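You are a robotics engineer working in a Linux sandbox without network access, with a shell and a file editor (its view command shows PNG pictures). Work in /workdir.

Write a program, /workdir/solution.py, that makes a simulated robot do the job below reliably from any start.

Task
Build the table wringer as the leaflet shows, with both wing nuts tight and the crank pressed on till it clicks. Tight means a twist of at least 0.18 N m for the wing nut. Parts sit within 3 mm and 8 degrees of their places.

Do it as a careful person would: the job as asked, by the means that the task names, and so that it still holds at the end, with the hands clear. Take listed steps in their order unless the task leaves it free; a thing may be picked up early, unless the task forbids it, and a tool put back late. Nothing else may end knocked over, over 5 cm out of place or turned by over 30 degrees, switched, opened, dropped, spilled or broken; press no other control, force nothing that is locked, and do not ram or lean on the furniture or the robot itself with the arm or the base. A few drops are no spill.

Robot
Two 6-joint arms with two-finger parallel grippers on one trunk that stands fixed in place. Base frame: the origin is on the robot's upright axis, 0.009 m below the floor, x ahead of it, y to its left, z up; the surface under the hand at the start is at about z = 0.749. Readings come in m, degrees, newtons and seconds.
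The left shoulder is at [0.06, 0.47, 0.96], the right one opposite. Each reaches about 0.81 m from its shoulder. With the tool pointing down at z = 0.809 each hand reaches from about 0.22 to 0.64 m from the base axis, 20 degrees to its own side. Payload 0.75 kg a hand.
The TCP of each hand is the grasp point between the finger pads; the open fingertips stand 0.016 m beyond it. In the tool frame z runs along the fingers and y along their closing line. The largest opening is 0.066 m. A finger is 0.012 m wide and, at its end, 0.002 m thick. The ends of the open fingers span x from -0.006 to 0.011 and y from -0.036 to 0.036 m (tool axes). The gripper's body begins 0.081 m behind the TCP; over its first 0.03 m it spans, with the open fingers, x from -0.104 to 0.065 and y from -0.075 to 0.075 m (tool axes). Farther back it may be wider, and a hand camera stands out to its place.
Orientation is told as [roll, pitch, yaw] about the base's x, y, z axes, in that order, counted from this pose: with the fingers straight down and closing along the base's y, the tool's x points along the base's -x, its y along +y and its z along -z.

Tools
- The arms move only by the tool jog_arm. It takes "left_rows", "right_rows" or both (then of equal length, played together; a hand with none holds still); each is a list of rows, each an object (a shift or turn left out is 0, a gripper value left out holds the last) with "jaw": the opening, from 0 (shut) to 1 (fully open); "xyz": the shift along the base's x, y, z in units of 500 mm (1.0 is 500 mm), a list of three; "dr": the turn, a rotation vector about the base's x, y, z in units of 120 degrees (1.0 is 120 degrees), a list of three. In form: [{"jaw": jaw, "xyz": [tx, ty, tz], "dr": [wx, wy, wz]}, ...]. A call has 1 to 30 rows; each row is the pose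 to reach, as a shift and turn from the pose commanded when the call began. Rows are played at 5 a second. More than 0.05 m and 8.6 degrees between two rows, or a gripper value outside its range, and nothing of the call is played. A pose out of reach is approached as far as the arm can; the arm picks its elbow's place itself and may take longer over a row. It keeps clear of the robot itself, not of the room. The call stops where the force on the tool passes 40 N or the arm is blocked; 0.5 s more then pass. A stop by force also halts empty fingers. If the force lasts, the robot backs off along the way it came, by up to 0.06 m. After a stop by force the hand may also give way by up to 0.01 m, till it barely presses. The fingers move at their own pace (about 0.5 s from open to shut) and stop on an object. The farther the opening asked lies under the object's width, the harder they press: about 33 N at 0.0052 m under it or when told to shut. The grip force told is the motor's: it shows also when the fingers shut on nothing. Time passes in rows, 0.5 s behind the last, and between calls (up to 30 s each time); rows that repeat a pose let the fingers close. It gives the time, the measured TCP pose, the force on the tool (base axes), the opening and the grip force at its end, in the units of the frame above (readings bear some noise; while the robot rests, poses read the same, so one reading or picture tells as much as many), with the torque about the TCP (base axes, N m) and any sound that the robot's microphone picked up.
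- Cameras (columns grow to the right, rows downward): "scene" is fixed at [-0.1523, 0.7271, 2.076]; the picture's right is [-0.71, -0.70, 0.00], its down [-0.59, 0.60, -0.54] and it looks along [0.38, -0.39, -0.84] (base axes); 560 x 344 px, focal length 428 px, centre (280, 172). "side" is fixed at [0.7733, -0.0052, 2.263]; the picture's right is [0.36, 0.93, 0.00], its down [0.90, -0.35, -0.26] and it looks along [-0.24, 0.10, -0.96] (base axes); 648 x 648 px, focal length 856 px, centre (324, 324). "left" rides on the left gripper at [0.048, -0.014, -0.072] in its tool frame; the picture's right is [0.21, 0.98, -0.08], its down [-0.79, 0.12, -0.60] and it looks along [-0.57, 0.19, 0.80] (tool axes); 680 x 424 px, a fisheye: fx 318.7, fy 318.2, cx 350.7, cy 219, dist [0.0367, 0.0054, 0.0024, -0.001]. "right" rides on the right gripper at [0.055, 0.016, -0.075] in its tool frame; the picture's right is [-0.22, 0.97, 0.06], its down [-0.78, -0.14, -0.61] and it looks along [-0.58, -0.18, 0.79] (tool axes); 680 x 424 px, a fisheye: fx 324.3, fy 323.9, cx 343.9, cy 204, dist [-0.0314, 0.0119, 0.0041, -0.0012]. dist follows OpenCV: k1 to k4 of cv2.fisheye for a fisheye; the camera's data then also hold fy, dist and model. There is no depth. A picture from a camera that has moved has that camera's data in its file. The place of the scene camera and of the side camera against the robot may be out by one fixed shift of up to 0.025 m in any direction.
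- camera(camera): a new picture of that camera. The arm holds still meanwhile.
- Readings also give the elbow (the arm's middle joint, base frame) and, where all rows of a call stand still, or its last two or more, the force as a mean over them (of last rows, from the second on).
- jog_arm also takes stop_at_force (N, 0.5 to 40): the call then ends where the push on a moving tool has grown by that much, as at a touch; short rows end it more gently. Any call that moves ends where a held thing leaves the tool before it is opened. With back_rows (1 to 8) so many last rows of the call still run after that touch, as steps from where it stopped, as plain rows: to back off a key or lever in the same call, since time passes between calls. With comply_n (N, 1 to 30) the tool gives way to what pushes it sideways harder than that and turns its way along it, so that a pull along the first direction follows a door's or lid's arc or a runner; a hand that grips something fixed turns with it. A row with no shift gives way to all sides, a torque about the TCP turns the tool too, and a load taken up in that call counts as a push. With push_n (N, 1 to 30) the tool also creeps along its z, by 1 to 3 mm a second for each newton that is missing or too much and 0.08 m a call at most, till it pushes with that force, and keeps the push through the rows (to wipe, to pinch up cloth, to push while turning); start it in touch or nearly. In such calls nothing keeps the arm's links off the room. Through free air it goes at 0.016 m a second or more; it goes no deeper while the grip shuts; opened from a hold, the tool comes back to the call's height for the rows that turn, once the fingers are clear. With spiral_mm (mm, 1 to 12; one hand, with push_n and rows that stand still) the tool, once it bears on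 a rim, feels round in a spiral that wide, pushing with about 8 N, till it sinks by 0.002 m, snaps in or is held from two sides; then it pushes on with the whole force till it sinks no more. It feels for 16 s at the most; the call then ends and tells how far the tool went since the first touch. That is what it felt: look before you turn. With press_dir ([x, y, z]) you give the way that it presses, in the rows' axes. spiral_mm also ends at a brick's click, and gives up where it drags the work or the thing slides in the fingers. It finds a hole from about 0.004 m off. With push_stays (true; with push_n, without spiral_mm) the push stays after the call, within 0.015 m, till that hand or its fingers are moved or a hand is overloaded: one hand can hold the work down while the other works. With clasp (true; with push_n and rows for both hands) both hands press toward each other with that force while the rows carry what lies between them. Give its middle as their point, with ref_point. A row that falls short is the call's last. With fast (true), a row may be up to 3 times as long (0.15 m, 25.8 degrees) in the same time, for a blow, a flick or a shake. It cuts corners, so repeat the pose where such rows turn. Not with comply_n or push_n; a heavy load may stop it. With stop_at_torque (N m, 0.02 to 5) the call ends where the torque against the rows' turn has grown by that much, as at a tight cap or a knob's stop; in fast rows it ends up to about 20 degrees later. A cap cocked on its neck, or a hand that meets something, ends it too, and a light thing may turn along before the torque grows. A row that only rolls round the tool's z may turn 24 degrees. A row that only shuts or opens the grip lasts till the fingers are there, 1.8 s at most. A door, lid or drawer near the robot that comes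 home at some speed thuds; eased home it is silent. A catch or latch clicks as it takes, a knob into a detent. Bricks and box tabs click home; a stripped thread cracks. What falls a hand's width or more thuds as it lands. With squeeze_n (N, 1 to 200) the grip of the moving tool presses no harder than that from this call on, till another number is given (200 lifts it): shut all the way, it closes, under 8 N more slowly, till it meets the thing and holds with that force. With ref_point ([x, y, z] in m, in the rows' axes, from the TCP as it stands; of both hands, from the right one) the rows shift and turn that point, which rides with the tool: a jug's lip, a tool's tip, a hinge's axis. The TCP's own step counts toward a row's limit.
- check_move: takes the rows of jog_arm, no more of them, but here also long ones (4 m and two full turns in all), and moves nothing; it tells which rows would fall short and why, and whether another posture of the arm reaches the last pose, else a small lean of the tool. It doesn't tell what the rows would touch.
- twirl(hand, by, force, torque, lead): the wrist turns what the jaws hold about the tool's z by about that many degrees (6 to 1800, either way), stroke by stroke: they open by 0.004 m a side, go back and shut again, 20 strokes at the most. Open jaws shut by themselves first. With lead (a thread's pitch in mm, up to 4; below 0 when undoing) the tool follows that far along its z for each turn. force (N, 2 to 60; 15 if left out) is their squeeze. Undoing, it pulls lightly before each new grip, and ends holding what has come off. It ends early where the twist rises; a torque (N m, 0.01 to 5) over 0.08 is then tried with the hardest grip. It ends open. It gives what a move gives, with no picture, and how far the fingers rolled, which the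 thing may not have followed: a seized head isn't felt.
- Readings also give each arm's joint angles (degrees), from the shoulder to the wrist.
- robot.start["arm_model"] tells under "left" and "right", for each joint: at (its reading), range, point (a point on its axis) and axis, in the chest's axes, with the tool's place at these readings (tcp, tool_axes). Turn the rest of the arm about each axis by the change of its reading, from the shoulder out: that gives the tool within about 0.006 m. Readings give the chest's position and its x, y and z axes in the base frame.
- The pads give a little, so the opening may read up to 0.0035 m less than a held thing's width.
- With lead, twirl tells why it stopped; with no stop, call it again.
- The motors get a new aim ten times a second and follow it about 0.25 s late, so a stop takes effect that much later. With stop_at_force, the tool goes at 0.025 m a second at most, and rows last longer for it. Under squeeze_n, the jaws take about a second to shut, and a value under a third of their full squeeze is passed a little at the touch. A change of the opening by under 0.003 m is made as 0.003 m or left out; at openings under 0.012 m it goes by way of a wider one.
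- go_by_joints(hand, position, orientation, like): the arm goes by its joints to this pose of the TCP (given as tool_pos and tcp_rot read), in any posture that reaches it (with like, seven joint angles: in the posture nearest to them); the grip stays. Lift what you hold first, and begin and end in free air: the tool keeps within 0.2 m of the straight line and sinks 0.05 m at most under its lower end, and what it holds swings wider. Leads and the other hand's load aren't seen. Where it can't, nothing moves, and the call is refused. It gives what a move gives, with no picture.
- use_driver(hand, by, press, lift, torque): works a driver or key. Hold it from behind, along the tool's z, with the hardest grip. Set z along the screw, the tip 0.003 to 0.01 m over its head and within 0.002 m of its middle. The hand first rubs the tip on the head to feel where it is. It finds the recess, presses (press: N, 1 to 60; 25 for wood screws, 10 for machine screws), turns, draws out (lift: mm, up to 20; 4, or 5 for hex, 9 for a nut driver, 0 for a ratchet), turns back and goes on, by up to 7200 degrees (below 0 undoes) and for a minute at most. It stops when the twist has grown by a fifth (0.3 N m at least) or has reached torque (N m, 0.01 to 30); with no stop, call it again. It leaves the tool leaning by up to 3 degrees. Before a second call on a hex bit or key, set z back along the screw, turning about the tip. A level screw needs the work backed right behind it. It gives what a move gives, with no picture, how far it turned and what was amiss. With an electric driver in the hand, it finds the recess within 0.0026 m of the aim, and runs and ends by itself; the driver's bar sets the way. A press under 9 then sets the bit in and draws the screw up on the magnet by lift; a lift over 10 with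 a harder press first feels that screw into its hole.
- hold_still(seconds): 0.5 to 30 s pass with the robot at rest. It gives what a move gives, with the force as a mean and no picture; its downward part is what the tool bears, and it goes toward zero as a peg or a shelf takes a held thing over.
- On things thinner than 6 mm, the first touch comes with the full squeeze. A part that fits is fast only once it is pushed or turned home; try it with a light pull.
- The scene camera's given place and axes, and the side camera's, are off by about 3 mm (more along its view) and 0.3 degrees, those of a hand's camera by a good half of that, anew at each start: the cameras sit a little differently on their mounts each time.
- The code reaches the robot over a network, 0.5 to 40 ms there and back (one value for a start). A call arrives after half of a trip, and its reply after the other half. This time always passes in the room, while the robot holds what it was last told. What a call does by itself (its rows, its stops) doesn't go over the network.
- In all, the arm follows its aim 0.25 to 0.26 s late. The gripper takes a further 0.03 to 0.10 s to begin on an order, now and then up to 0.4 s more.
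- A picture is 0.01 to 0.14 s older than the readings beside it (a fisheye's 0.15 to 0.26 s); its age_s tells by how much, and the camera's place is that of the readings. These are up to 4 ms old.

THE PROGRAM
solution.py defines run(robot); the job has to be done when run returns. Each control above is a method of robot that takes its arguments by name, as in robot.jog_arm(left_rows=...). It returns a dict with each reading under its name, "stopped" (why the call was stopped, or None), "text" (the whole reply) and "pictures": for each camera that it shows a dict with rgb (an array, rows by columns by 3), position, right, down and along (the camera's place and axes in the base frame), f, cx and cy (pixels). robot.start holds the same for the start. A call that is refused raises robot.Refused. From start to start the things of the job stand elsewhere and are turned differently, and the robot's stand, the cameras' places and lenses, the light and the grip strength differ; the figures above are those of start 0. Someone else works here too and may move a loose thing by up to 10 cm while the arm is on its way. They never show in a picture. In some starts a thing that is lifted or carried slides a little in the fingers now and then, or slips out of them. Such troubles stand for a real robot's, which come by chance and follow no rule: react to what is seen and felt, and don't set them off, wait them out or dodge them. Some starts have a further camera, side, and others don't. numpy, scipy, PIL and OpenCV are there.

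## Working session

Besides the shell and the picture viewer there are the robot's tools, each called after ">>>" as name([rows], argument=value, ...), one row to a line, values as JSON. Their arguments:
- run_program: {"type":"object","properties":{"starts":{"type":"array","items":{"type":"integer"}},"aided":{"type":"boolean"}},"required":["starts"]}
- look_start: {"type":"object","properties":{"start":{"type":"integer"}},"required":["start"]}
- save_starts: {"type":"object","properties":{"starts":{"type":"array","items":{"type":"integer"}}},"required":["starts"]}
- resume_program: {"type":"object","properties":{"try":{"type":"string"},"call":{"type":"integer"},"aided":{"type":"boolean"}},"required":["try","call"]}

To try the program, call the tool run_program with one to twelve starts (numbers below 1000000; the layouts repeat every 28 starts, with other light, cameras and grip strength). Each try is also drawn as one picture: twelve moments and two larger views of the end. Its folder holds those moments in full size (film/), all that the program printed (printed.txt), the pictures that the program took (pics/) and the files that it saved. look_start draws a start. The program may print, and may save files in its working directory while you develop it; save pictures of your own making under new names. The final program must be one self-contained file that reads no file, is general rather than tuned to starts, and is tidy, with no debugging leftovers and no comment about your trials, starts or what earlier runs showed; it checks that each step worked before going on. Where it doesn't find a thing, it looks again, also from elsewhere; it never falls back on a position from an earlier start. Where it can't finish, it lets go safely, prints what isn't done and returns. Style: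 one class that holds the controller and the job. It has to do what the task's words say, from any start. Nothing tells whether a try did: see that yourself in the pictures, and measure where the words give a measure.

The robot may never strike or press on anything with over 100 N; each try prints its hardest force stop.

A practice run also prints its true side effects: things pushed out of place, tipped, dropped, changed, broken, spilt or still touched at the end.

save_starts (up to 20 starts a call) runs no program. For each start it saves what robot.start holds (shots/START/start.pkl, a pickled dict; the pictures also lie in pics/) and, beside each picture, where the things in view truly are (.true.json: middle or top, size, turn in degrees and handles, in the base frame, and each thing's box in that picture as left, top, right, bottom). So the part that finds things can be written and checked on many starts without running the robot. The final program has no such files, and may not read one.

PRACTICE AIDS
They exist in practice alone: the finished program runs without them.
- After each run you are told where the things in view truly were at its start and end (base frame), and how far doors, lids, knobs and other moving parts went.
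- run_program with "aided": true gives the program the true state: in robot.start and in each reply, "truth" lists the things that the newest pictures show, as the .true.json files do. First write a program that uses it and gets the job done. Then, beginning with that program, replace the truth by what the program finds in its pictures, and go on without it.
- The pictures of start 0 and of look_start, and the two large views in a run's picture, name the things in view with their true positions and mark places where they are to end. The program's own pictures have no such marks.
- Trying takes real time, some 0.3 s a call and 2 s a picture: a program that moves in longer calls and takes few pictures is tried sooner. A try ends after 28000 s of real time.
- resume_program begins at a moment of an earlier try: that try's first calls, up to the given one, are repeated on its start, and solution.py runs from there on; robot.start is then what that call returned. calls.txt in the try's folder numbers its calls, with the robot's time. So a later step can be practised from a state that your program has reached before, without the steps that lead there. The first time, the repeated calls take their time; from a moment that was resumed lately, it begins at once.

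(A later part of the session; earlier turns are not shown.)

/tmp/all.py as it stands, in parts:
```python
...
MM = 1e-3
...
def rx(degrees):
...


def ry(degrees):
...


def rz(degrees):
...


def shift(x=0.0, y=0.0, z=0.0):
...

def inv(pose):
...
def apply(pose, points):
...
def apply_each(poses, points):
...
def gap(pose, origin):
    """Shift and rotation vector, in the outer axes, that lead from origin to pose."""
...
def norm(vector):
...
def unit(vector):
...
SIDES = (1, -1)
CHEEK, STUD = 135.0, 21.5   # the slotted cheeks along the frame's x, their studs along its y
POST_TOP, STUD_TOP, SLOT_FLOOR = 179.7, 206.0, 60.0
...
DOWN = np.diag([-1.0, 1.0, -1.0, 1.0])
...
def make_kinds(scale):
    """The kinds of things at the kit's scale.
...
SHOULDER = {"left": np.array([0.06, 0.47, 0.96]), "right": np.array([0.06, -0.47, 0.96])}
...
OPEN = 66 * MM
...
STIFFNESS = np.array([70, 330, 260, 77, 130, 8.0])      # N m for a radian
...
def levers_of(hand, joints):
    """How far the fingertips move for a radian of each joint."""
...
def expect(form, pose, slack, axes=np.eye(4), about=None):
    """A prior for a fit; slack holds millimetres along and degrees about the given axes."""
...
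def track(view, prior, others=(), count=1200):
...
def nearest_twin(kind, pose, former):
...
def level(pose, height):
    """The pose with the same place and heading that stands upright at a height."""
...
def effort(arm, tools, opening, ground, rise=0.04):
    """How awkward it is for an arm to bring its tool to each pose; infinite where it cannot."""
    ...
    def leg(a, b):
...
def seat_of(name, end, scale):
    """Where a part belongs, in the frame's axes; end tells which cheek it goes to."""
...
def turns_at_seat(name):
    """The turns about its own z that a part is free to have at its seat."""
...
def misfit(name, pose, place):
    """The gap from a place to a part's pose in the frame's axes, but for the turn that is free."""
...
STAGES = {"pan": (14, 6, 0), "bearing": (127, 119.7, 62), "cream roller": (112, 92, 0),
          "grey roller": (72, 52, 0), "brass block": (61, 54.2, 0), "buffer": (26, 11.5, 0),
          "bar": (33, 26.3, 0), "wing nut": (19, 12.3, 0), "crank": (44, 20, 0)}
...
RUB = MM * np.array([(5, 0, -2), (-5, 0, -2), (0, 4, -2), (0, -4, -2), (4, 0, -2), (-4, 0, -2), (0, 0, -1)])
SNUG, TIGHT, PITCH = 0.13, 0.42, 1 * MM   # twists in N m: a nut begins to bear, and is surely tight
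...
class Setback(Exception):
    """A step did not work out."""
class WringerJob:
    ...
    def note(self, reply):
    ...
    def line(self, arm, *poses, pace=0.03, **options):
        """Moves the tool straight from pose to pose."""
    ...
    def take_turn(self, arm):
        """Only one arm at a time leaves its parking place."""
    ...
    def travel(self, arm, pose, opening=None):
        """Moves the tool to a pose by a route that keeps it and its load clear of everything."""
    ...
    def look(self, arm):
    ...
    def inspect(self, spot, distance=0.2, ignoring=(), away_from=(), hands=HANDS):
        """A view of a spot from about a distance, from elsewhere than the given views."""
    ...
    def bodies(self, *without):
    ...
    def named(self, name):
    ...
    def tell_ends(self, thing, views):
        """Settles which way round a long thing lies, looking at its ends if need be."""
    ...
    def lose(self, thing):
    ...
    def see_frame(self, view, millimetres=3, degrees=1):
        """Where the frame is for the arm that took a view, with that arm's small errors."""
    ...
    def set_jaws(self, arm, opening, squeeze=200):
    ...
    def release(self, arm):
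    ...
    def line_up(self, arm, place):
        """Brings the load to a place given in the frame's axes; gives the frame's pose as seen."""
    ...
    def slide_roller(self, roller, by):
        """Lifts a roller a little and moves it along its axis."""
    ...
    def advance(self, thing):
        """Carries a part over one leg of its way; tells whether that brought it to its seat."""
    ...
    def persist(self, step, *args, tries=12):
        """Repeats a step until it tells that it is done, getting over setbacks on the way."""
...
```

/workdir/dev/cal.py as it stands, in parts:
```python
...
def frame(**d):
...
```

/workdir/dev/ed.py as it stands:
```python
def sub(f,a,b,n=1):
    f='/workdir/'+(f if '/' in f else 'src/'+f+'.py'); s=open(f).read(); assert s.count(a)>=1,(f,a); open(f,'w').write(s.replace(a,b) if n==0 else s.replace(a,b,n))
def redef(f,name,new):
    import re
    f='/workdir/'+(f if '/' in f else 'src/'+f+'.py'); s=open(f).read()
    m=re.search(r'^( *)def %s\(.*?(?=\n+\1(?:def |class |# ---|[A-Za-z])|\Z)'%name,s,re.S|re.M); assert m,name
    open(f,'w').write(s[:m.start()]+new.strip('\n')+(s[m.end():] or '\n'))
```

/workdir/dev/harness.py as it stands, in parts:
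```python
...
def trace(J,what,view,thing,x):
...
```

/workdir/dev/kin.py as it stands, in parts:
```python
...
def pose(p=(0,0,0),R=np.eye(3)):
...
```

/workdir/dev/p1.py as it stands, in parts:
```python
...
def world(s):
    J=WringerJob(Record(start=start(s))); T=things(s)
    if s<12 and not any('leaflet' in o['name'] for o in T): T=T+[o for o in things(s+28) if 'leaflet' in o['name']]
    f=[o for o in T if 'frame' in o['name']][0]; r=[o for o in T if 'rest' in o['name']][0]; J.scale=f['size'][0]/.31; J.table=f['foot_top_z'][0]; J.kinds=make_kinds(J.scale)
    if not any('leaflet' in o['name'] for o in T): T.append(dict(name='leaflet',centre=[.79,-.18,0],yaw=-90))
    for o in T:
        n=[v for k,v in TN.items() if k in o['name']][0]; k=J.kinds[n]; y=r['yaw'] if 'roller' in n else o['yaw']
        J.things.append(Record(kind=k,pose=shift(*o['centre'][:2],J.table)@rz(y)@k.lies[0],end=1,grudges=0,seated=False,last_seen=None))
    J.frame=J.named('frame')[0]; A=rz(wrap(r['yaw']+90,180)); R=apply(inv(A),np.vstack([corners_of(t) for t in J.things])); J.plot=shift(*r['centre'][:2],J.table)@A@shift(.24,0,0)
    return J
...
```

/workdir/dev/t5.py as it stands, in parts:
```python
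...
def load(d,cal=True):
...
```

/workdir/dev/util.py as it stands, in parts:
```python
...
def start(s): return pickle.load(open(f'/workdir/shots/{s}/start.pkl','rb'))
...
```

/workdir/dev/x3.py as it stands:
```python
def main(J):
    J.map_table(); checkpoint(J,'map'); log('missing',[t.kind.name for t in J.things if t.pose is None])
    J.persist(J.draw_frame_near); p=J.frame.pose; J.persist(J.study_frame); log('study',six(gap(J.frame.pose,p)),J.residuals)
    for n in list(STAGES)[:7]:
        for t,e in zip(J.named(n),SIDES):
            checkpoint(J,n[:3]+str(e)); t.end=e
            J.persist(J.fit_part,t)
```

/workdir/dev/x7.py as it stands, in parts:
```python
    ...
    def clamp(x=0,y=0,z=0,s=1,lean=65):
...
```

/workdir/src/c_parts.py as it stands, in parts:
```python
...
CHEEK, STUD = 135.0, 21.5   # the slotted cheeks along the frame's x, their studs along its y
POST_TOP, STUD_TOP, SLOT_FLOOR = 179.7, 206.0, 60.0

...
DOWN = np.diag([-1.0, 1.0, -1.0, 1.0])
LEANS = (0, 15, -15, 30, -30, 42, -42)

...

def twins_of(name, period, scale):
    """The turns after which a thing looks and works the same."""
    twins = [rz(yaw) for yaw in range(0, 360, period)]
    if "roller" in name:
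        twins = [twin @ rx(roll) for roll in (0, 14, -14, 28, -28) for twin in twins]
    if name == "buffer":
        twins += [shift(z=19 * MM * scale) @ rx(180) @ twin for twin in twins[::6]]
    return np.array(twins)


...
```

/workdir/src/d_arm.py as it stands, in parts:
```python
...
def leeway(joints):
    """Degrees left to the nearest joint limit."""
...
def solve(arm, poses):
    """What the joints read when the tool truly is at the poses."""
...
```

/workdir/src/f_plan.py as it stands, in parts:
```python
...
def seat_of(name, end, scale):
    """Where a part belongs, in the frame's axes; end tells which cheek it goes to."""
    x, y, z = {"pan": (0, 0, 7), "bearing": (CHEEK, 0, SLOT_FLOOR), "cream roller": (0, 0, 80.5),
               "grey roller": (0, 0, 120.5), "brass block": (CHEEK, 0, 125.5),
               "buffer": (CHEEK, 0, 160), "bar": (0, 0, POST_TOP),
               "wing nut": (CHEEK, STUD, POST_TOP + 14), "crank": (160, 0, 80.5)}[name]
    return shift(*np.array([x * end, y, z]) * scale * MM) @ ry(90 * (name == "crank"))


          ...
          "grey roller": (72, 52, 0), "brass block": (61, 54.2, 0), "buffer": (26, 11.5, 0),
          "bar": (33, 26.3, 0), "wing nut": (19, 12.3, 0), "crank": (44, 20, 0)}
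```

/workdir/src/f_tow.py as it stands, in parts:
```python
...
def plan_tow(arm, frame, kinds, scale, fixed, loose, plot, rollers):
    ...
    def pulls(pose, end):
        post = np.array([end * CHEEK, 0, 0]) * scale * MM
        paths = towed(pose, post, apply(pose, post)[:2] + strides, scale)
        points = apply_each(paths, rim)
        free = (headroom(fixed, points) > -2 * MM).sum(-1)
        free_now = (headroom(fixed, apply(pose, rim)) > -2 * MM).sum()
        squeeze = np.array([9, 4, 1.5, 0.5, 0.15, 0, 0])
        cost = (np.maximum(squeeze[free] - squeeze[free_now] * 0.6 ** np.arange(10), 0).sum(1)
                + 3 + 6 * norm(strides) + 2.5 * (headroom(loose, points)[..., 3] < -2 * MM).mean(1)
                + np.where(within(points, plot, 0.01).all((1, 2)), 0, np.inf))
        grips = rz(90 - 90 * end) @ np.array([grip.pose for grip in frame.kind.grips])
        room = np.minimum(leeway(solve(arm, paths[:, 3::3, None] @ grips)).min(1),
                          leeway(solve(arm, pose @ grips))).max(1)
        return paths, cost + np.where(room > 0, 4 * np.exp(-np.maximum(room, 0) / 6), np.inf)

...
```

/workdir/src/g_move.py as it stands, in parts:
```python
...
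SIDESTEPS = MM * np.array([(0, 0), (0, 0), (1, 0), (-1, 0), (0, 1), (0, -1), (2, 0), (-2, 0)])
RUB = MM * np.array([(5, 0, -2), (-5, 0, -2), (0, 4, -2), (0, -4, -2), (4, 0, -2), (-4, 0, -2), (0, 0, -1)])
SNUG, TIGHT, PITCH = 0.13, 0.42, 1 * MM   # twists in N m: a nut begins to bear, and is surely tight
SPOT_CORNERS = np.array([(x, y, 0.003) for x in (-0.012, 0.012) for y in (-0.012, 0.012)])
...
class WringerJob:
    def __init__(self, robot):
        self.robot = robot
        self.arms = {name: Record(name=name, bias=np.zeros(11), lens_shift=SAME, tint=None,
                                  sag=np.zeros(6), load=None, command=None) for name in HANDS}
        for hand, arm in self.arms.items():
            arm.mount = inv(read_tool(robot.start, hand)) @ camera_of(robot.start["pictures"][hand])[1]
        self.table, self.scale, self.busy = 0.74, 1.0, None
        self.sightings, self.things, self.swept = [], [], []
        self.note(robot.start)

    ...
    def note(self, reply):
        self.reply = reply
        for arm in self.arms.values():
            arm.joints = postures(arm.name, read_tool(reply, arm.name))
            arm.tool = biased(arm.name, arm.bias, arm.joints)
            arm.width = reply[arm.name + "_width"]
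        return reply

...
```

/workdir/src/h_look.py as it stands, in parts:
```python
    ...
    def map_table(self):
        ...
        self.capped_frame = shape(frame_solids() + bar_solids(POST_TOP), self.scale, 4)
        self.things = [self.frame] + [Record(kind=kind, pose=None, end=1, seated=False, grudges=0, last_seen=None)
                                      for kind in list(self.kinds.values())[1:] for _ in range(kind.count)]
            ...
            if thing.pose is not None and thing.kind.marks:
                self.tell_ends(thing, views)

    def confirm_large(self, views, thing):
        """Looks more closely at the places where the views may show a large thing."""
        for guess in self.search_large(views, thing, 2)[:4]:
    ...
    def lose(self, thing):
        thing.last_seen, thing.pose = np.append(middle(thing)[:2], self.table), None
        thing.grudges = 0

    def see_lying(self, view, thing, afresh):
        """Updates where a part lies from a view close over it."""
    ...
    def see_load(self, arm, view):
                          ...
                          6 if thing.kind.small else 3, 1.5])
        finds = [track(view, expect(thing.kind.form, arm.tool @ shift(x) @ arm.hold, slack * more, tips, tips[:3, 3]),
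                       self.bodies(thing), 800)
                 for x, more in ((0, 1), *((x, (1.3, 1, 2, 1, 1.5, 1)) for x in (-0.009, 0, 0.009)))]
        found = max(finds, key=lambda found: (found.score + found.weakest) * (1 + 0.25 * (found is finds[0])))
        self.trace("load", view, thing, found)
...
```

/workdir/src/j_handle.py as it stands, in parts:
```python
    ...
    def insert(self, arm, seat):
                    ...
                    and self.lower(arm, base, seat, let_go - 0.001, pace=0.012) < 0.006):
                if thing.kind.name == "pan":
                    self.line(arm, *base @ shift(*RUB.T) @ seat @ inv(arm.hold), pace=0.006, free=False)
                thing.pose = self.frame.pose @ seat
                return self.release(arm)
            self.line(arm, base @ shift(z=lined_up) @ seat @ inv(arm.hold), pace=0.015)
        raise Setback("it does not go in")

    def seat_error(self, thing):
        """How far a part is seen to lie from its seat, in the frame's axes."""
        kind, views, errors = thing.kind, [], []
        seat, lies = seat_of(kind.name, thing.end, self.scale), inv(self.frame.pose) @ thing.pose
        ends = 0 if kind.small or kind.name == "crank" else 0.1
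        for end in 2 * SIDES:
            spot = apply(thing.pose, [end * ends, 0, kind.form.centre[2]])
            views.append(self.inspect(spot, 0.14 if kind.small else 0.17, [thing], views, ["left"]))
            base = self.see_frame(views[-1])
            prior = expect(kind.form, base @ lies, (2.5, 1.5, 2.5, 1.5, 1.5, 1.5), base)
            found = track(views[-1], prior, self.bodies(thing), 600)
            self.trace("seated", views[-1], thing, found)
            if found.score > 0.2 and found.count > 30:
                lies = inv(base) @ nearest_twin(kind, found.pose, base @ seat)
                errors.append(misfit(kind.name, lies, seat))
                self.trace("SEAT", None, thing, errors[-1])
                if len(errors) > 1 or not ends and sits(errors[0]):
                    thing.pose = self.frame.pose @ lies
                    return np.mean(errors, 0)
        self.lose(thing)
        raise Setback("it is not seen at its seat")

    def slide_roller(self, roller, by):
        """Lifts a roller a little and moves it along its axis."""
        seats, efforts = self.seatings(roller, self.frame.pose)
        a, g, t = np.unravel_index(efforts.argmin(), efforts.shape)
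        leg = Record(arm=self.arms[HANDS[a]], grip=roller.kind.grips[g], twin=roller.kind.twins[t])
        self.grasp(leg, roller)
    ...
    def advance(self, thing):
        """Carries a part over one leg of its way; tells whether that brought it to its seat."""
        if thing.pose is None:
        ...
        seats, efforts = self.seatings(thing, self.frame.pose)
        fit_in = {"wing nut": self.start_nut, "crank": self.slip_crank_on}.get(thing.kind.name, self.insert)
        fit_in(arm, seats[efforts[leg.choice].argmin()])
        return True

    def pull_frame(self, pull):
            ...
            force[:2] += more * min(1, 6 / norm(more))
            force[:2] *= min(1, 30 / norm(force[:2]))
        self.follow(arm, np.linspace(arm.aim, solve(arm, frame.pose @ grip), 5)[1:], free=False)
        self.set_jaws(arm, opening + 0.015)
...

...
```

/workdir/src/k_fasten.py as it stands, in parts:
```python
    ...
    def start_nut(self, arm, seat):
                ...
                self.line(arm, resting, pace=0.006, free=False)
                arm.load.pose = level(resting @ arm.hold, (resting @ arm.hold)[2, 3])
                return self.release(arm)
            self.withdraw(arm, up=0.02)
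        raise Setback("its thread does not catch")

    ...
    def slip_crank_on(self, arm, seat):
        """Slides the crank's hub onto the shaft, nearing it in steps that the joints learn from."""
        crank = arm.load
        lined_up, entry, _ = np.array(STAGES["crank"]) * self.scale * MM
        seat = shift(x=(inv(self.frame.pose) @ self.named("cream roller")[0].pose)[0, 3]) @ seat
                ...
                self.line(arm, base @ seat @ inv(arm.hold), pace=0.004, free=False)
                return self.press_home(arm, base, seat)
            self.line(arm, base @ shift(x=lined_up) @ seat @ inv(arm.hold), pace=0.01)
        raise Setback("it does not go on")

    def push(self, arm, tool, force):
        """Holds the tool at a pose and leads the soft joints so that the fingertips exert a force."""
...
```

```bash
cd /workdir/dev && cat > e1.py <<'EOF'
from ed import *
sub('f_plan','"crank": (160, 0, 80.5)}','"crank": (158.5, 0, 80.5)}')
sub('f_plan','"crank": (44, 20, 0)}','"crank": (45.5, 21.5, 0)}')
sub('g_move','''        self.reply = reply
''','''        self.reply = reply
        self.snapped |= any(sound in str(reply.get("heard")) for sound in ("snap", "click"))
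''')
sub('g_move','self.table, self.scale, self.busy = 0.74, 1.0, None','self.table, self.scale, self.busy, self.snapped = 0.74, 1.0, None, False')
sub('g_move','''RUB = MM * np.array([(5, 0, -2), (-5, 0, -2), (0, 4, -2), (0, -4, -2), (4, 0, -2), (-4, 0, -2), (0, 0, -1)])
''','''# The pan's way into its pocket: along it, towards the gripped side, up, and how far it is tipped.
PAN_PATH = [(-9, -5, 15, 1), (-9, -5, 6, 1), (-9, 4, 6, 1), (10, 4, 6, 1), (8, 3, -2, 0), (0, 0, -1, 0)]
''')
sub('j_handle','''                if thing.kind.name == "pan":
                    self.line(arm, *base @ shift(*RUB.T) @ seat @ inv(arm.hold), pace=0.006, free=False)
                thing.pose = self.frame.pose @ seat
                return self.release(arm)
''','''                return self.leave_at(arm, self.frame.pose @ seat)
''')
sub('j_handle','''    def seat_error(self''','''    def slip_pan_in(self, arm, seat):
        """Dips a corner of the pan into its pocket, slides it against the rim and levels the pan."""
        side = np.sign((seat @ inv(arm.hold))[1, 3])
        self.travel(arm, self.frame.pose @ shift(z=0.03) @ seat @ inv(arm.hold))
        base = self.line_up(arm, shift(z=0.018) @ seat)
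        poses = [shift(x * MM, side * y * MM, z * MM) @ rx(-4 * side * tip) @ ry(1.7 * tip) @ seat
                 for x, y, z, tip in PAN_PATH]
        for p in poses:
            self.line(arm, base @ p @ inv(arm.hold), pace=0.005, free=False)
            self.trace("panpath", None, arm.load, gap(inv(base) @ arm.tool @ arm.hold, seat))
        self.leave_at(arm, self.frame.pose @ seat)

    def leave_at(self, arm, pose):
        arm.load.pose, arm.load.placed = pose, True
        self.release(arm)

    def seat_error(self''')
redef('j_handle','seat_error','''
    def seat_error(self, thing):
        """How far a part is seen to lie from its seat, in the frame's axes."""
        kind, views, errors = thing.kind, [], []
        seat, lies = seat_of(kind.name, thing.end, self.scale), inv(self.frame.pose) @ thing.pose
        ends = 0 if kind.small or kind.name == "crank" else 0.1
        slack = SEAT_SLACK.get(kind.name, (2.5 if kind.small else 4, 1.5, 2.5, 1.5, 1.5, 1.5))
        turns = turns_at_seat(kind.name)
        for end in 2 * SIDES:
            spot = apply(self.frame.pose @ seat, [end * ends, 0, kind.form.centre[2]])
            views.append(self.inspect(spot, 0.14 if kind.small else 0.17, [thing], views, ["left"]))
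            base = self.see_frame(views[-1])
            found = max((track(views[-1], expect(kind.form, base @ lies @ turn, slack, base,
                                                 (base @ lies)[:3, 3]),
                               self.bodies(thing), 300 + 900 // len(turns)) for turn in turns),
                        key=lambda found: found.score)
            self.trace("seated", views[-1], thing, found)
            if found.score > 0.2 and found.count > 30 and found.weakest > 0.12:
                lies = inv(base) @ nearest_twin(kind, found.pose, base @ seat)
                errors.append(misfit(kind.name, lies, seat))
                self.trace("SEAT", None, thing, errors[-1])
                if len(errors) > 1 or not ends and sits(kind, errors[0]):
                    thing.pose = self.frame.pose @ lies
                    return np.mean(errors, 0)
        self.lose(thing)
        raise Setback("it is not seen at its seat")
''')
sub('g_move','SNUG, TIGHT','SEAT_SLACK = {"pan": (7, 4, 3, 2, 1.5, 2), "crank": (4, 1.5, 1.5, 7, 4, 3)}\nSNUG, TIGHT')
redef('f_plan','sits','''
def sits(kind, error):
    if kind.name == "pan":   # anywhere in its pocket, but not with an edge on the rim
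        highest = error[2] + np.abs(error[3:5]) @ kind.form.high[1::-1]
        return norm(error[:2]) < 3.2 * MM and highest < 3.5 * MM
    return norm(error[:3]) < 2.6 * MM and norm(error[3:]) < np.radians(6)
''')
sub('h_look','''        thing.grudges = 0

    def see_lying''','''        thing.grudges, thing.placed = 0, False

    def see_lying''')
sub('h_look','end=1, seated=False, grudges=0, last_seen=None)','end=1, placed=False, seated=False, grudges=0, failures=0, last_seen=None)')
sub('h_look','''        finds = [track(view, expect(thing.kind.form, arm.tool @ shift(x) @ arm.hold, slack * more, tips, tips[:3, 3]),
                       self.bodies(thing), 800)
                 for x, more in ((0, 1), *((x, (1.3, 1, 2, 1, 1.5, 1)) for x in (-0.009, 0, 0.009)))]
''','''        slips = (-0.009, 0, 0.009)
        if thing.kind.name == "pan" and abs(arm.hold[0, 0]) > 0.7:   # its ends are out of view
            slack[0], slips = 0.3, (0,)
        finds = [track(view, expect(thing.kind.form, arm.tool @ shift(x) @ arm.hold, slack * more, tips, tips[:3, 3]),
                       self.bodies(thing), 800)
                 for x, more in ((0, 1), *((x, (1.3, 1, 2, 1, 1.5, 1)) for x in slips))]
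''')
sub('j_handle','''        fit_in = {"wing nut": self.start_nut, "crank": self.slip_crank_on}.get(thing.kind.name, self.insert)
        fit_in(arm, seats[efforts[leg.choice].argmin()])
        return True
''','''        ways_in = {"pan": self.slip_pan_in, "wing nut": self.start_nut, "crank": self.slip_crank_on}
        ways_in.get(thing.kind.name, self.insert)(arm, seats[efforts[leg.choice].argmin()])
''')
sub('j_handle','"""Carries a part over one leg of its way; tells whether that brought it to its seat."""','"""Carries a part over one leg of its way."""')
sub('k_fasten','''                arm.load.pose = level(resting @ arm.hold, (resting @ arm.hold)[2, 3])
                return self.release(arm)
''','''                return self.leave_at(arm, level(resting @ arm.hold, (resting @ arm.hold)[2, 3]))
''')
sub('k_fasten','''                return self.press_home(arm, base, seat)
''','''                self.push(arm, base @ seat @ inv(arm.hold), -5 * base[:3, 0])
                self.push(arm, arm.tool, -base[:3, 0])
                self.set_jaws(arm, arm.width + 0.005)
                self.note(self.robot.hold_still(seconds=2))   # its handle swings down
                return self.leave_at(arm, self.frame.pose @ shift(x=0.003) @ seat_of("crank", 1, self.scale))
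''')
sub('k_fasten','''        crank = arm.load
''','''        crank, self.snapped = arm.load, False
''')
sub('k_fasten','''    def push(self''','''    def press_crank(self, crank):
        """Clamps the crank's hub against the cheek, with the inner finger holding the shaft."""
        arm, scale = self.arms["left"], self.scale * MM
        if not self.snapped:
            error = self.seat_error(crank)
            if norm(error[1:3]) > 0.005:
                self.lose(crank)
                return False
            self.prod(1, HUB_END * scale + error[0], min((HUB_END + 2) * scale, 125 * scale + 63 * MM), 80.5)
        if not self.snapped:
            ground = self.ground(self.frame, *(thing for thing in self.things if thing.placed))
            side = min(SIDES, key=lambda side: effort(arm, self.frame.pose @ clamp(side, self.scale)[None], OPEN, ground, 0))
            path = shift(*(CLAMP_PATH * [1, side, 1]).T) @ clamp(side, self.scale)
            self.travel(arm, self.frame.pose @ path[0], OPEN)
            base = self.see_frame(self.look(arm))
            for tool in base @ path[1:4]:
                self.line(arm, tool, pace=0.005)
            if not self.line(arm, *base @ path[4:], pace=0.006, free=False):
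                self.trace("clamp at", None, crank, gap(inv(base) @ arm.tool, clamp(side, self.scale)))
                self.push(arm, base @ clamp(side, self.scale), base[:3, :3] @ [0, 6 * side, -24])
                self.trace("clamp down", None, crank, gap(inv(base) @ arm.tool, clamp(side, self.scale)))
                self.set_jaws(arm, 0)
                self.trace("clamp shut %.1f" % (arm.width / scale), None, crank, gap(inv(base) @ arm.tool, clamp(side, self.scale)))
                self.set_jaws(arm, OPEN)
            self.push(arm, base @ path[-1], np.zeros(3))
            self.line(arm, *base @ path[[3, 0]], pace=0.01)
        if not self.centre_rollers() or not self.snapped:
            raise Setback("it does not click home")
        return True

    def centre_rollers(self):
        """Pushes rollers that have slid along back by a shaft's end; tells whether they then sit."""
        for _ in range(4):
            for name, height, reach in (("cream roller", 80.5, HUB_END), ("grey roller", 120.5, 156)):
                off = self.seat_error(self.named(name)[0])[0]
                if abs(off) > 1.8 * MM:
                    x = (reach if off > 0 else 156) * self.scale * MM
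                    self.prod(np.sign(off), x + abs(off), x, height)
                    break
            else:
                return True
        return False

    def prod(self, end, start, goal, height):
        """Pushes what stands out at an end of the wringer from one x to another, by the fingertips."""
        arm, way = self.arms["left"], np.array([-end, 0, 0])
        tools = rz(90 - 90 * end) @ shift(goal, 0, height * self.scale * MM) @ PRODS
        ahead = shift(*-way * (start - goal + 0.008))
        costs = effort(arm, self.frame.pose @ ahead @ tools, 0, self.ground(), 0.01) - 8 * tools[:, :3, 2] @ way
        if np.isinf(costs.min()):
            raise Setback("no finger can reach its end")
        tool = tools[costs.argmin()]
        self.travel(arm, self.frame.pose @ ahead @ tool @ shift(z=-0.05), OPEN)
        base = self.see_frame(self.look(arm))
        for back in (0.024, 0.012, 0.005, 0):
            self.line(arm, base @ ahead @ shift(*-way * back) @ tool, pace=0.006, opening=0)
        levers, way, lead = levers_of(arm.name, arm.joints), base[:3, :3] @ way, goal - start
        give = way @ (levers.T / STIFFNESS @ levers) @ way
        self.line(arm, shift(*way * lead) @ base @ tool, pace=0.004, free=False)
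        for _ in range(40):
            left = gap(base @ tool, arm.tool)[:3] @ way
            if left < 0.6 * MM or lead > min(MOST_LEAD, 17 * give):
                break
            lead += np.clip(0.8 * left, MM, max(2 * give, 2 * MM))
            self.push(arm, shift(*way * min(lead, 0)) @ base @ tool, way * max(lead, 0) / give)
        self.trace("prod %.1f F%.1f give %.1f" % ((start - goal) * 1e3, lead / give, give * 1e3), None, self.frame, gap(inv(base) @ arm.tool, tool))
        self.push(arm, shift(*-way * (left + 0.004)) @ base @ tool, np.zeros(3))
        self.line(arm, base @ ahead @ tool @ shift(z=-0.05), pace=0.015)

    def push(self''')
sub('g_move','SNUG, TIGHT','''CLAMP_PATH = MM * np.array([(-2, -65, 30), (-2, -52, 22), (-2, -44, 16), (-2, -38, 12), (-2, -24, 9),
                            (0.5, -15, 6), (1, 2, 5)])
MOST_LEAD = 0.058   # with its command farther ahead than this, an arm counts as blocked
SNUG, TIGHT''')
sub('c_parts','POST_TOP, STUD_TOP, SLOT_FLOOR = 179.7, 206.0, 60.0','POST_TOP, STUD_TOP, SLOT_FLOOR, HUB_END = 179.7, 206.0, 60.0, 186.5')
sub('c_parts','''def twins_of''','''def clamp(side, scale):
    """The open tool astride the crank's cheek and hub, with one fingertip on the shaft."""
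    return (shift(*np.array([CHEEK - 10, 0, 85.5]) * scale * MM) @ rx(65 * side) @ ry(2)
            @ rz(-95 * side) @ DOWN @ shift(2.6 * MM, side * OPEN / 2, -16 * MM))


def twins_of''')
sub('c_parts','''LEANS = (''','''# Shut fingers that push against the x axis with an edge of their tips at the origin.
PRODS = np.array([rz(way) @ rx(lean) @ rz(-90) @ DOWN @ shift(-7 * MM, 0, -15.5 * MM)
                  for way in range(30, 151, 10) for lean in (40, 50, 60, 70)])
LEANS = (''')
sub('j_handle','''            force[:2] *= min(1, 30 / norm(force[:2]))
''','''            excess = max(norm(force[:2]) / 28, norm(levers.T / STIFFNESS @ levers @ force) / MOST_LEAD, 1)
            force = np.append(force[:2] / excess, min(force[2] + 2 * (excess > 1), 17))
''')
sub('f_tow','''        grips = rz(90 - 90 * end) @ np.array([grip.pose for grip in frame.kind.grips])
''','''        out = apply_each(paths, post[None])[:, :, 0, :2] - SHOULDER[arm.name][:2]
        arm_of_force = np.abs((out[..., ::-1] * [1, -1] * unit(strides)[:, None]).sum(-1))
        cost += 12 * np.maximum(arm_of_force * norm(out) / 0.49 ** 2 - 1, 0).max(1)
        grips = rz(90 - 90 * end) @ np.array([grip.pose for grip in frame.kind.grips])
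''')
redef('l_job','fit_part','''
    def check_seat(self, thing):
        error = self.seat_error(thing)
        for _ in range(4):
            if "roller" in thing.kind.name and abs(error[0]) > 1.3 * MM and error[2] < 3 * MM:
                self.slide_roller(thing, -error[0])
                error = self.seat_error(thing)
        return sits(thing.kind, error)

    def fit_part(self, name, end):
        """Takes a part one step on; tells whether it is then fast in its place."""
        thing = min((thing for thing in self.named(name) if not thing.seated),
                    key=lambda thing: (not thing.placed, thing.failures // 2))
        thing.end, thing.failures = end, thing.failures + 1
        if not thing.placed:
            self.advance(thing)
        if thing.placed:
            finish = {"wing nut": self.tighten, "crank": self.press_crank}.get(name, self.check_seat)
            thing.placed = thing.seated = finish(thing)
        thing.failures -= 1
        return thing.seated

    def build(self):
        steps = [("finding the parts", self.map_table), ("placing the frame", self.draw_frame_near),
                 ("measuring the frame", self.study_frame)]
        steps += [(name, self.fit_part, name, end)
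                  for name, kind in make_kinds(1.0).items() if name in STAGES for end in SIDES[:kind.count]]
        steps[3:] = sorted(steps[3:], key=lambda step: list(STAGES).index(step[0]))
        try:
            while steps:
                self.trace("step", None, None, steps[0])
                self.persist(*steps[0][1:])
                steps.pop(0)
            print("The wringer is built.")
        except Setback as setback:
            print(f"Stopped at {steps[0][0]}: {setback}. Not done:", ", ".join(step[0] for step in steps))
        with suppress(Setback):
            self.persist(self.park, tries=3)

    def park(self):
        self.take_turn(None)
        return True
''')
sub('h_look','''                self.tell_ends(thing, views)

    def confirm_large''','''                self.tell_ends(thing, views)
        return True

    def confirm_large''')
EOF
python e1.py && cd .. && dev/mk dev/harness.py dev/x3.py && sed -i 's/seated=False,last_seen=None))/seated=False,placed=False,failures=0,last_seen=None))/' dev/p1.py && cat > dev/p7.py <<'EOF'
from p1 import *
for s in range(28)[int(sys.argv[1])::2]:
    J=world(s); W=pickle.load(open('/tmp/w%d.pkl'%s,'rb'))
    for t,(n,p) in zip(J.things,W): t.pose=p
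    for n in STAGES:
        for t,e in zip(J.named(n),SIDES): t.pose=J.frame.pose@seat_of(n,e,J.scale); t.placed=True
    arm=J.arms['left']; g=J.ground(J.frame,*(t for t in J.things if t.placed)); k=J.scale*MM; F=J.frame.pose
    o=apply(inv(F),SHOULDER['left']); out='%d k%.2f sh(%.2f %.2f) clamp'%(s,J.scale,*o[:2])
    for side in SIDES: out+=' %.1f'%effort(arm,F@shift(*(CLAMP_PATH*[1,side,1]).T)@clamp(side,J.scale),OPEN,g,0).max()
    g=J.ground()
    for end,x,h in((1,196,80.5),(-1,168,80.5),(1,168,120.5),(-1,168,120.5)):
        T=rz(90-90*end)@shift(x*k,0,h*k)@PRODS; al=-end*T[:,0,2]; out+=' |'
        for a in J.arms.values():
            e=effort(a,F@T,0,g,.01); i=(e-8*al).argmin(); out+=' %.1f/%.2f'%(e[i],al[i]) if np.isfinite(e[i]) else ' -'
    print(out)
EOF
dev/par p7.py | sort -n
```

```text
0 k1.00 sh(0.26 0.30) clamp inf inf | 1.3/0.87 - | 3.2/0.56 - | 1.6/0.94 - | 2.2/0.56 -
1 k1.03 sh(0.22 0.35) clamp inf inf | 1.3/0.87 - | 3.0/0.56 - | 1.6/0.94 - | 1.9/0.56 -
2 k0.94 sh(-0.23 -0.26) clamp inf inf | 1.9/0.56 2.0/0.81 | 1.3/0.87 - | 1.7/0.66 2.4/0.88 | 1.6/0.94 -
3 k1.08 sh(0.26 0.32) clamp inf inf | 1.3/0.87 - | 2.7/0.43 - | 1.6/0.94 - | 2.3/0.49 -
4 k1.03 sh(-0.04 0.47) clamp inf inf | 1.6/0.66 - | 1.7/0.81 - | 1.6/0.75 - | 2.0/0.88 -
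5 k0.93 sh(-0.19 -0.38) clamp 2.4 inf | 2.1/0.49 - | 1.3/0.87 - | 1.8/0.66 - | 1.6/0.94 -
6 k1.04 sh(-0.08 -0.44) clamp 3.9 inf | 2.5/0.66 3.2/0.85 | 1.5/0.85 - | 1.7/0.75 3.1/0.93 | 1.8/0.93 -
7 k0.94 sh(0.20 0.39) clamp inf inf | 1.4/0.87 - | 2.2/0.56 3.2/0.81 | 1.7/0.94 - | 1.7/0.59 2.9/0.93
8 k0.94 sh(-0.24 -0.33) clamp 1.2 inf | 2.6/0.41 3.6/0.81 | 1.3/0.87 - | 2.0/0.59 3.3/0.88 | 1.6/0.94 -
9 k1.07 sh(-0.18 -0.36) clamp 1.2 inf | 2.1/0.49 - | 1.3/0.87 - | 1.9/0.66 - | 1.6/0.94 -
10 k1.01 sh(0.20 0.39) clamp inf inf | 1.3/0.87 - | 5.4/0.59 4.6/0.75 | 1.7/0.94 - | 1.8/0.56 4.1/0.88
11 k1.04 sh(-0.08 -0.44) clamp 3.8 inf | 1.9/0.66 - | 1.6/0.85 - | 1.7/0.75 - | 1.9/0.93 -
12 k1.00 sh(0.00 0.50) clamp inf inf | 1.4/0.60 - | 1.9/0.75 - | 1.6/0.75 - | 1.6/0.75 -
13 k1.04 sh(-0.03 -0.46) clamp inf inf | 1.9/0.75 - | 1.6/0.81 - | 1.7/0.81 - | 1.6/0.85 -
14 k1.08 sh(0.04 0.47) clamp inf inf | 2.0/0.81 - | 2.2/0.75 - | 2.0/0.88 - | 1.7/0.75 -
15 k0.93 sh(0.30 0.29) clamp inf inf | 1.4/0.81 - | 7.4/0.49 - | 1.6/0.94 - | 1.9/0.41 4.8/0.66
16 k1.05 sh(-0.07 -0.44) clamp 3.2 inf | 1.6/0.66 2.7/0.85 | 1.5/0.85 - | 1.6/0.75 3.7/0.93 | 1.8/0.93 -
17 k0.95 sh(-0.14 -0.39) clamp 1.5 inf | 1.2/0.56 - | 1.4/0.87 - | 1.9/0.75 - | 1.7/0.94 -
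18 k1.07 sh(-0.04 -0.44) clamp inf inf | 1.3/0.66 2.1/0.85 | 1.7/0.85 - | 1.8/0.81 2.3/0.94 | 2.0/0.93 -
19 k0.98 sh(-0.21 -0.32) clamp 1.2 inf | 1.7/0.49 - | 1.3/0.87 - | 1.4/0.59 - | 1.6/0.94 -
20 k0.94 sh(-0.05 -0.45) clamp inf inf | 1.8/0.72 - | 1.7/0.85 - | 1.8/0.81 - | 2.1/0.93 -
21 k0.98 sh(0.25 0.32) clamp inf inf | 1.3/0.87 - | 2.3/0.43 - | 1.6/0.94 - | 2.3/0.56 -
22 k0.99 sh(-0.08 -0.45) clamp 7.0 inf | 1.4/0.59 - | 1.6/0.85 - | 1.8/0.75 - | 1.9/0.93 -
23 k1.04 sh(0.29 0.26) clamp inf inf | 1.7/0.81 - | 3.8/0.43 - | 1.3/0.81 - | 2.3/0.43 -
24 k1.07 sh(-0.06 -0.43) clamp 3.6 inf | 2.3/0.75 4.3/0.85 | 1.5/0.85 - | 1.9/0.81 5.0/0.81 | 1.8/0.93 -
25 k0.95 sh(-0.14 -0.43) clamp 9.5 inf | 2.8/0.59 - | 1.5/0.87 - | 1.8/0.66 - | 1.8/0.94 -
26 k1.06 sh(-0.17 -0.38) clamp 1.6 inf | 1.5/0.49 3.3/0.81 | 1.3/0.87 - | 1.3/0.59 4.0/0.88 | 1.7/0.94 -
27 k0.99 sh(0.20 0.39) clamp inf inf | 1.3/0.87 - | 2.5/0.56 - | 1.7/0.94 - | 1.6/0.59 -
```

```bash
cd /workdir && sed -n 1,60p src/d_arm.py && cat > dev/p8.py <<'EOF'
from p1 import *
np.set_printoptions(suppress=True,precision=0,linewidth=200)
for s in (0,2,4,7,12,13,15,18,20):
    J=world(s); W=pickle.load(open('/tmp/w%d.pkl'%s,'rb'))
    for t,(n,p) in zip(J.things,W): t.pose=p
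    arm=J.arms['left']; F=J.frame.pose; out='%d'%s
    for side in SIDES:
        q=solve(arm,F@shift(*(CLAMP_PATH*[1,side,1]).T)@clamp(side,J.scale)); out+=' | %s %s %s'%(q[0],q[-1],leeway(q)[[0,3,-1]])
    print(out)
EOF
cd dev; python p8.py
```

```text
# ---------------------------------------------------------------- the arms

HANDS = ("left", "right")
SHOULDER = {"left": np.array([0.06, 0.47, 0.96]), "right": np.array([0.06, -0.47, 0.96])}
OUTWARD = {"left": 1, "right": -1}
UPPER_ARM, FOREARM, HAND, ELBOW_BEND = 0.3059, 0.3, 0.1997, 11.23
JOINT_LOW = np.array([-100.0, -95, 24, -120, 14, -168])
JOINT_HIGH = np.array([100.0, 66, 165, 120, 121, 168])
OPEN = 66 * MM
PLAY = np.array([0.13, 0.65, 0.45, 0.22, 0.18, 0.12])   # degrees that friction holds a joint back
STIFFNESS = np.array([70, 330, 260, 77, 130, 8.0])      # N m for a radian


def forward(hand, joints):
    """Pose of the tool for six joint angles."""
    waist, shoulder, elbow, twist, pitch, roll = np.moveaxis(joints, -1, 0)
    return (shift(*SHOULDER[hand]) @ rz(waist) @ ry(shoulder + ELBOW_BEND) @ shift(z=UPPER_ARM)
            @ ry(elbow - ELBOW_BEND) @ shift(z=FOREARM) @ rz(twist) @ ry(pitch) @ rz(roll)
            @ shift(z=HAND))


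def postures(hand, poses):
    """Joint angles that reach the poses; the elbow is straight where they are too far."""
    wrist = poses[..., :3, 3] - HAND * poses[..., :3, 2] - SHOULDER[hand]
    bend = np.arccos(np.clip((norm(wrist) ** 2 - UPPER_ARM ** 2 - FOREARM ** 2)
                             / (2 * UPPER_ARM * FOREARM), -1, 1))
    waist = np.arctan2(wrist[..., 1], wrist[..., 0])
    lean = (np.arctan2(norm(wrist[..., :2]), wrist[..., 2])
            - np.arctan2(FOREARM * np.sin(bend), UPPER_ARM + FOREARM * np.cos(bend)))
    cw, sw, cf, sf = np.cos(waist), np.sin(waist), np.cos(lean + bend), np.sin(lean + bend)
    forearm = np.stack([cw * cf, sw * cf, -sf, -sw, cw, 0 * cw, cw * sf, sw * sf, cf], -1)
    m = forearm.reshape(*waist.shape, 3, 3) @ poses[..., :3, :3]
    joints = [waist, lean, bend, np.arctan2(m[..., 1, 2], m[..., 0, 2]),
              np.arccos(np.clip(m[..., 2, 2], -1, 1)), np.arctan2(m[..., 2, 1], -m[..., 2, 0])]
    return np.degrees(np.stack(joints, -1)) + [0, -ELBOW_BEND, ELBOW_BEND, 0, 0, 0]


def levers_of(hand, joints):
    """How far the fingertips move for a radian of each joint."""
    tips = (forward(hand, joints + np.vstack([np.zeros(6), np.eye(6) / 100])) @ TIP)[:, :3, 3]
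    return (tips[1:] - tips[0]) / np.radians(0.01)


def leeway(joints):
    """Degrees left to the nearest joint limit."""
    return np.minimum(joints - JOINT_LOW, JOINT_HIGH - joints).min(-1)


def paced(hand, path, pace):
    """Postures along a path of postures, about pace apart, that start and end gently."""
    poses = forward(hand, path)
    steps = np.maximum(norm(np.diff(poses[:, :3, 3], axis=0)),
                       0.25 * norm(np.diff(poses[:, :3, :3], axis=0)).max(1))
    way = np.concatenate([[0], np.cumsum(steps + 1e-9)])
    count = int(np.ceil(way[-1] / pace + min(1.5, 2 * way[-1] / pace)))
    ramp = np.minimum(1, 0.3 + 0.4 * np.arange(count))
    marks = np.cumsum(np.minimum(ramp, ramp[::-1] ** 1.6))
    return np.column_stack([np.interp(marks / marks[-1] * way[-1], way, q) for q in path.T])

0 | [ 29.  60.  51. -14. 133.  -9.] [ 28.  49.  79. -13. 116.  -5.] [-12.  -4.   5.] | [-26.   5. 172. 116.  64.  -3.] [ -0.  17. 164. 143.  65.  -6.] [ -7. -11. -23.]
2 | [-76.  33. 112.  74.  70.  43.] [-66.  38. 109.  83.  65.  42.] [24. 28. 28.] | [-23.  81.  11. -48. 137. -61.] [-27.  77.  25. -45. 128. -55.] [-16. -17. -11.]
4 | [ 18.  80.  11.  25. 150.  34.] [ 20.  83.  11.  26. 148.  35.] [-29. -28. -27.] | [  46.   23.  133. -121.   50.  -29.] [  39.   32.  120. -127.   46.  -30.] [-1. -5. -7.]
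7 | [ -2.  81.  11. -11. 152.  -6.] [ -2.  71.  38.  -8. 136.  -2.] [-31. -29. -15.] | [-15.  15. 164. 165.  64.  -6.] [ -9.  25. 150. 171.  60.  -5.] [-45. -48. -51.]
12 | [ 18.  80.  11.  19. 152.  27.] [ 20.  82.  11.  20. 149.  28.] [-31. -29. -28.] | [  40.   23.  133. -133.   47.  -25.] [  35.   33.  120. -137.   43.  -26.] [-13. -16. -17.]
13 | [-29.  18. 136. 119.  50.  31.] [-22.  28. 124. 126.  46.  30.] [ 1. -4. -6.] | [  0.  79.  11. -26. 152. -35.] [ -2.  81.  11. -27. 149. -36.] [-31. -29. -28.]
15 | [  7.  61.  53. -19. 129. -14.] [  6.  51.  79. -18. 113.  -9.] [-8.  0.  8.] | [-57.  16. 163. 103.  65.  -5.] [-33.  25. 158. 128.  66.  -8.] [ 2.  4. -8.]
18 | [-63.  19. 136. 114.  52.  31.] [-54.  28. 125. 122.  48.  31.] [ 6.  1. -2.] | [-30.  79.  11. -29. 151. -38.] [-32.  81.  11. -30. 148. -39.] [-30. -28. -27.]
20 | [-33.  22. 137. 120.  52.  27.] [-24.  31. 125. 127.  48.  27.] [ 0. -5. -7.] | [ -2.  81.  11. -26. 150. -34.] [ -3.  83.  11. -27. 147. -36.] [-29. -28. -26.]
```

```bash
cd /workdir/dev && python -c "
from lib import *
s=start(0)
for j in s['arm_model']['left']['joints'] if 'joints' in s['arm_model']['left'] else s['arm_model']['left'].values(): print(j if not isinstance(j,dict) else j.get('range'))
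"; sed -n '/^def solve/,/^def adjust/p' ../src/d_arm.py
```

```text
[20.42, -13.09, 0.0, 100.77, -0.07, 93.08, 20.34]
[[-175.0, 175.0], [-104.0, 70.0], [0.0, 0.0], [2.0, 178.0], [-175.0, 175.0], [-105.0, 126.0], [-175.0, 175.0]]
[[0.06, 0.47, -0.048], [0.06, 0.47, 0.0], [0.06, 0.47, 0.0], [0.0507, 0.4735, 0.3057], [0.238, 0.4037, 0.3138], [0.3316, 0.3689, 0.3178], [0.3304, 0.3695, 0.2131]]
[[0.0, 0.0, -1.0], [0.3489, 0.9372, 0.0], [0.0, 0.0, 0.0], [0.3489, 0.9372, 0.0], [-0.9364, 0.3486, -0.0403], [0.3488, 0.9372, 0.0013], [0.0122, -0.0059, 0.9999]]
[False, False, False, False, False, False, False]
[0.3293, 0.3701, 0.1181]
[[-0.9999, 0.0005, 0.0114], [0.0006, 1.0, 0.0059], [-0.0114, 0.0059, -0.9999]]
def solve(arm, poses):
    """What the joints read when the tool truly is at the poses."""
    return postures(arm.name, inv(stand(arm.name, arm.bias)) @ poses) - arm.bias[:6]


def adjust(sightings, start):
```

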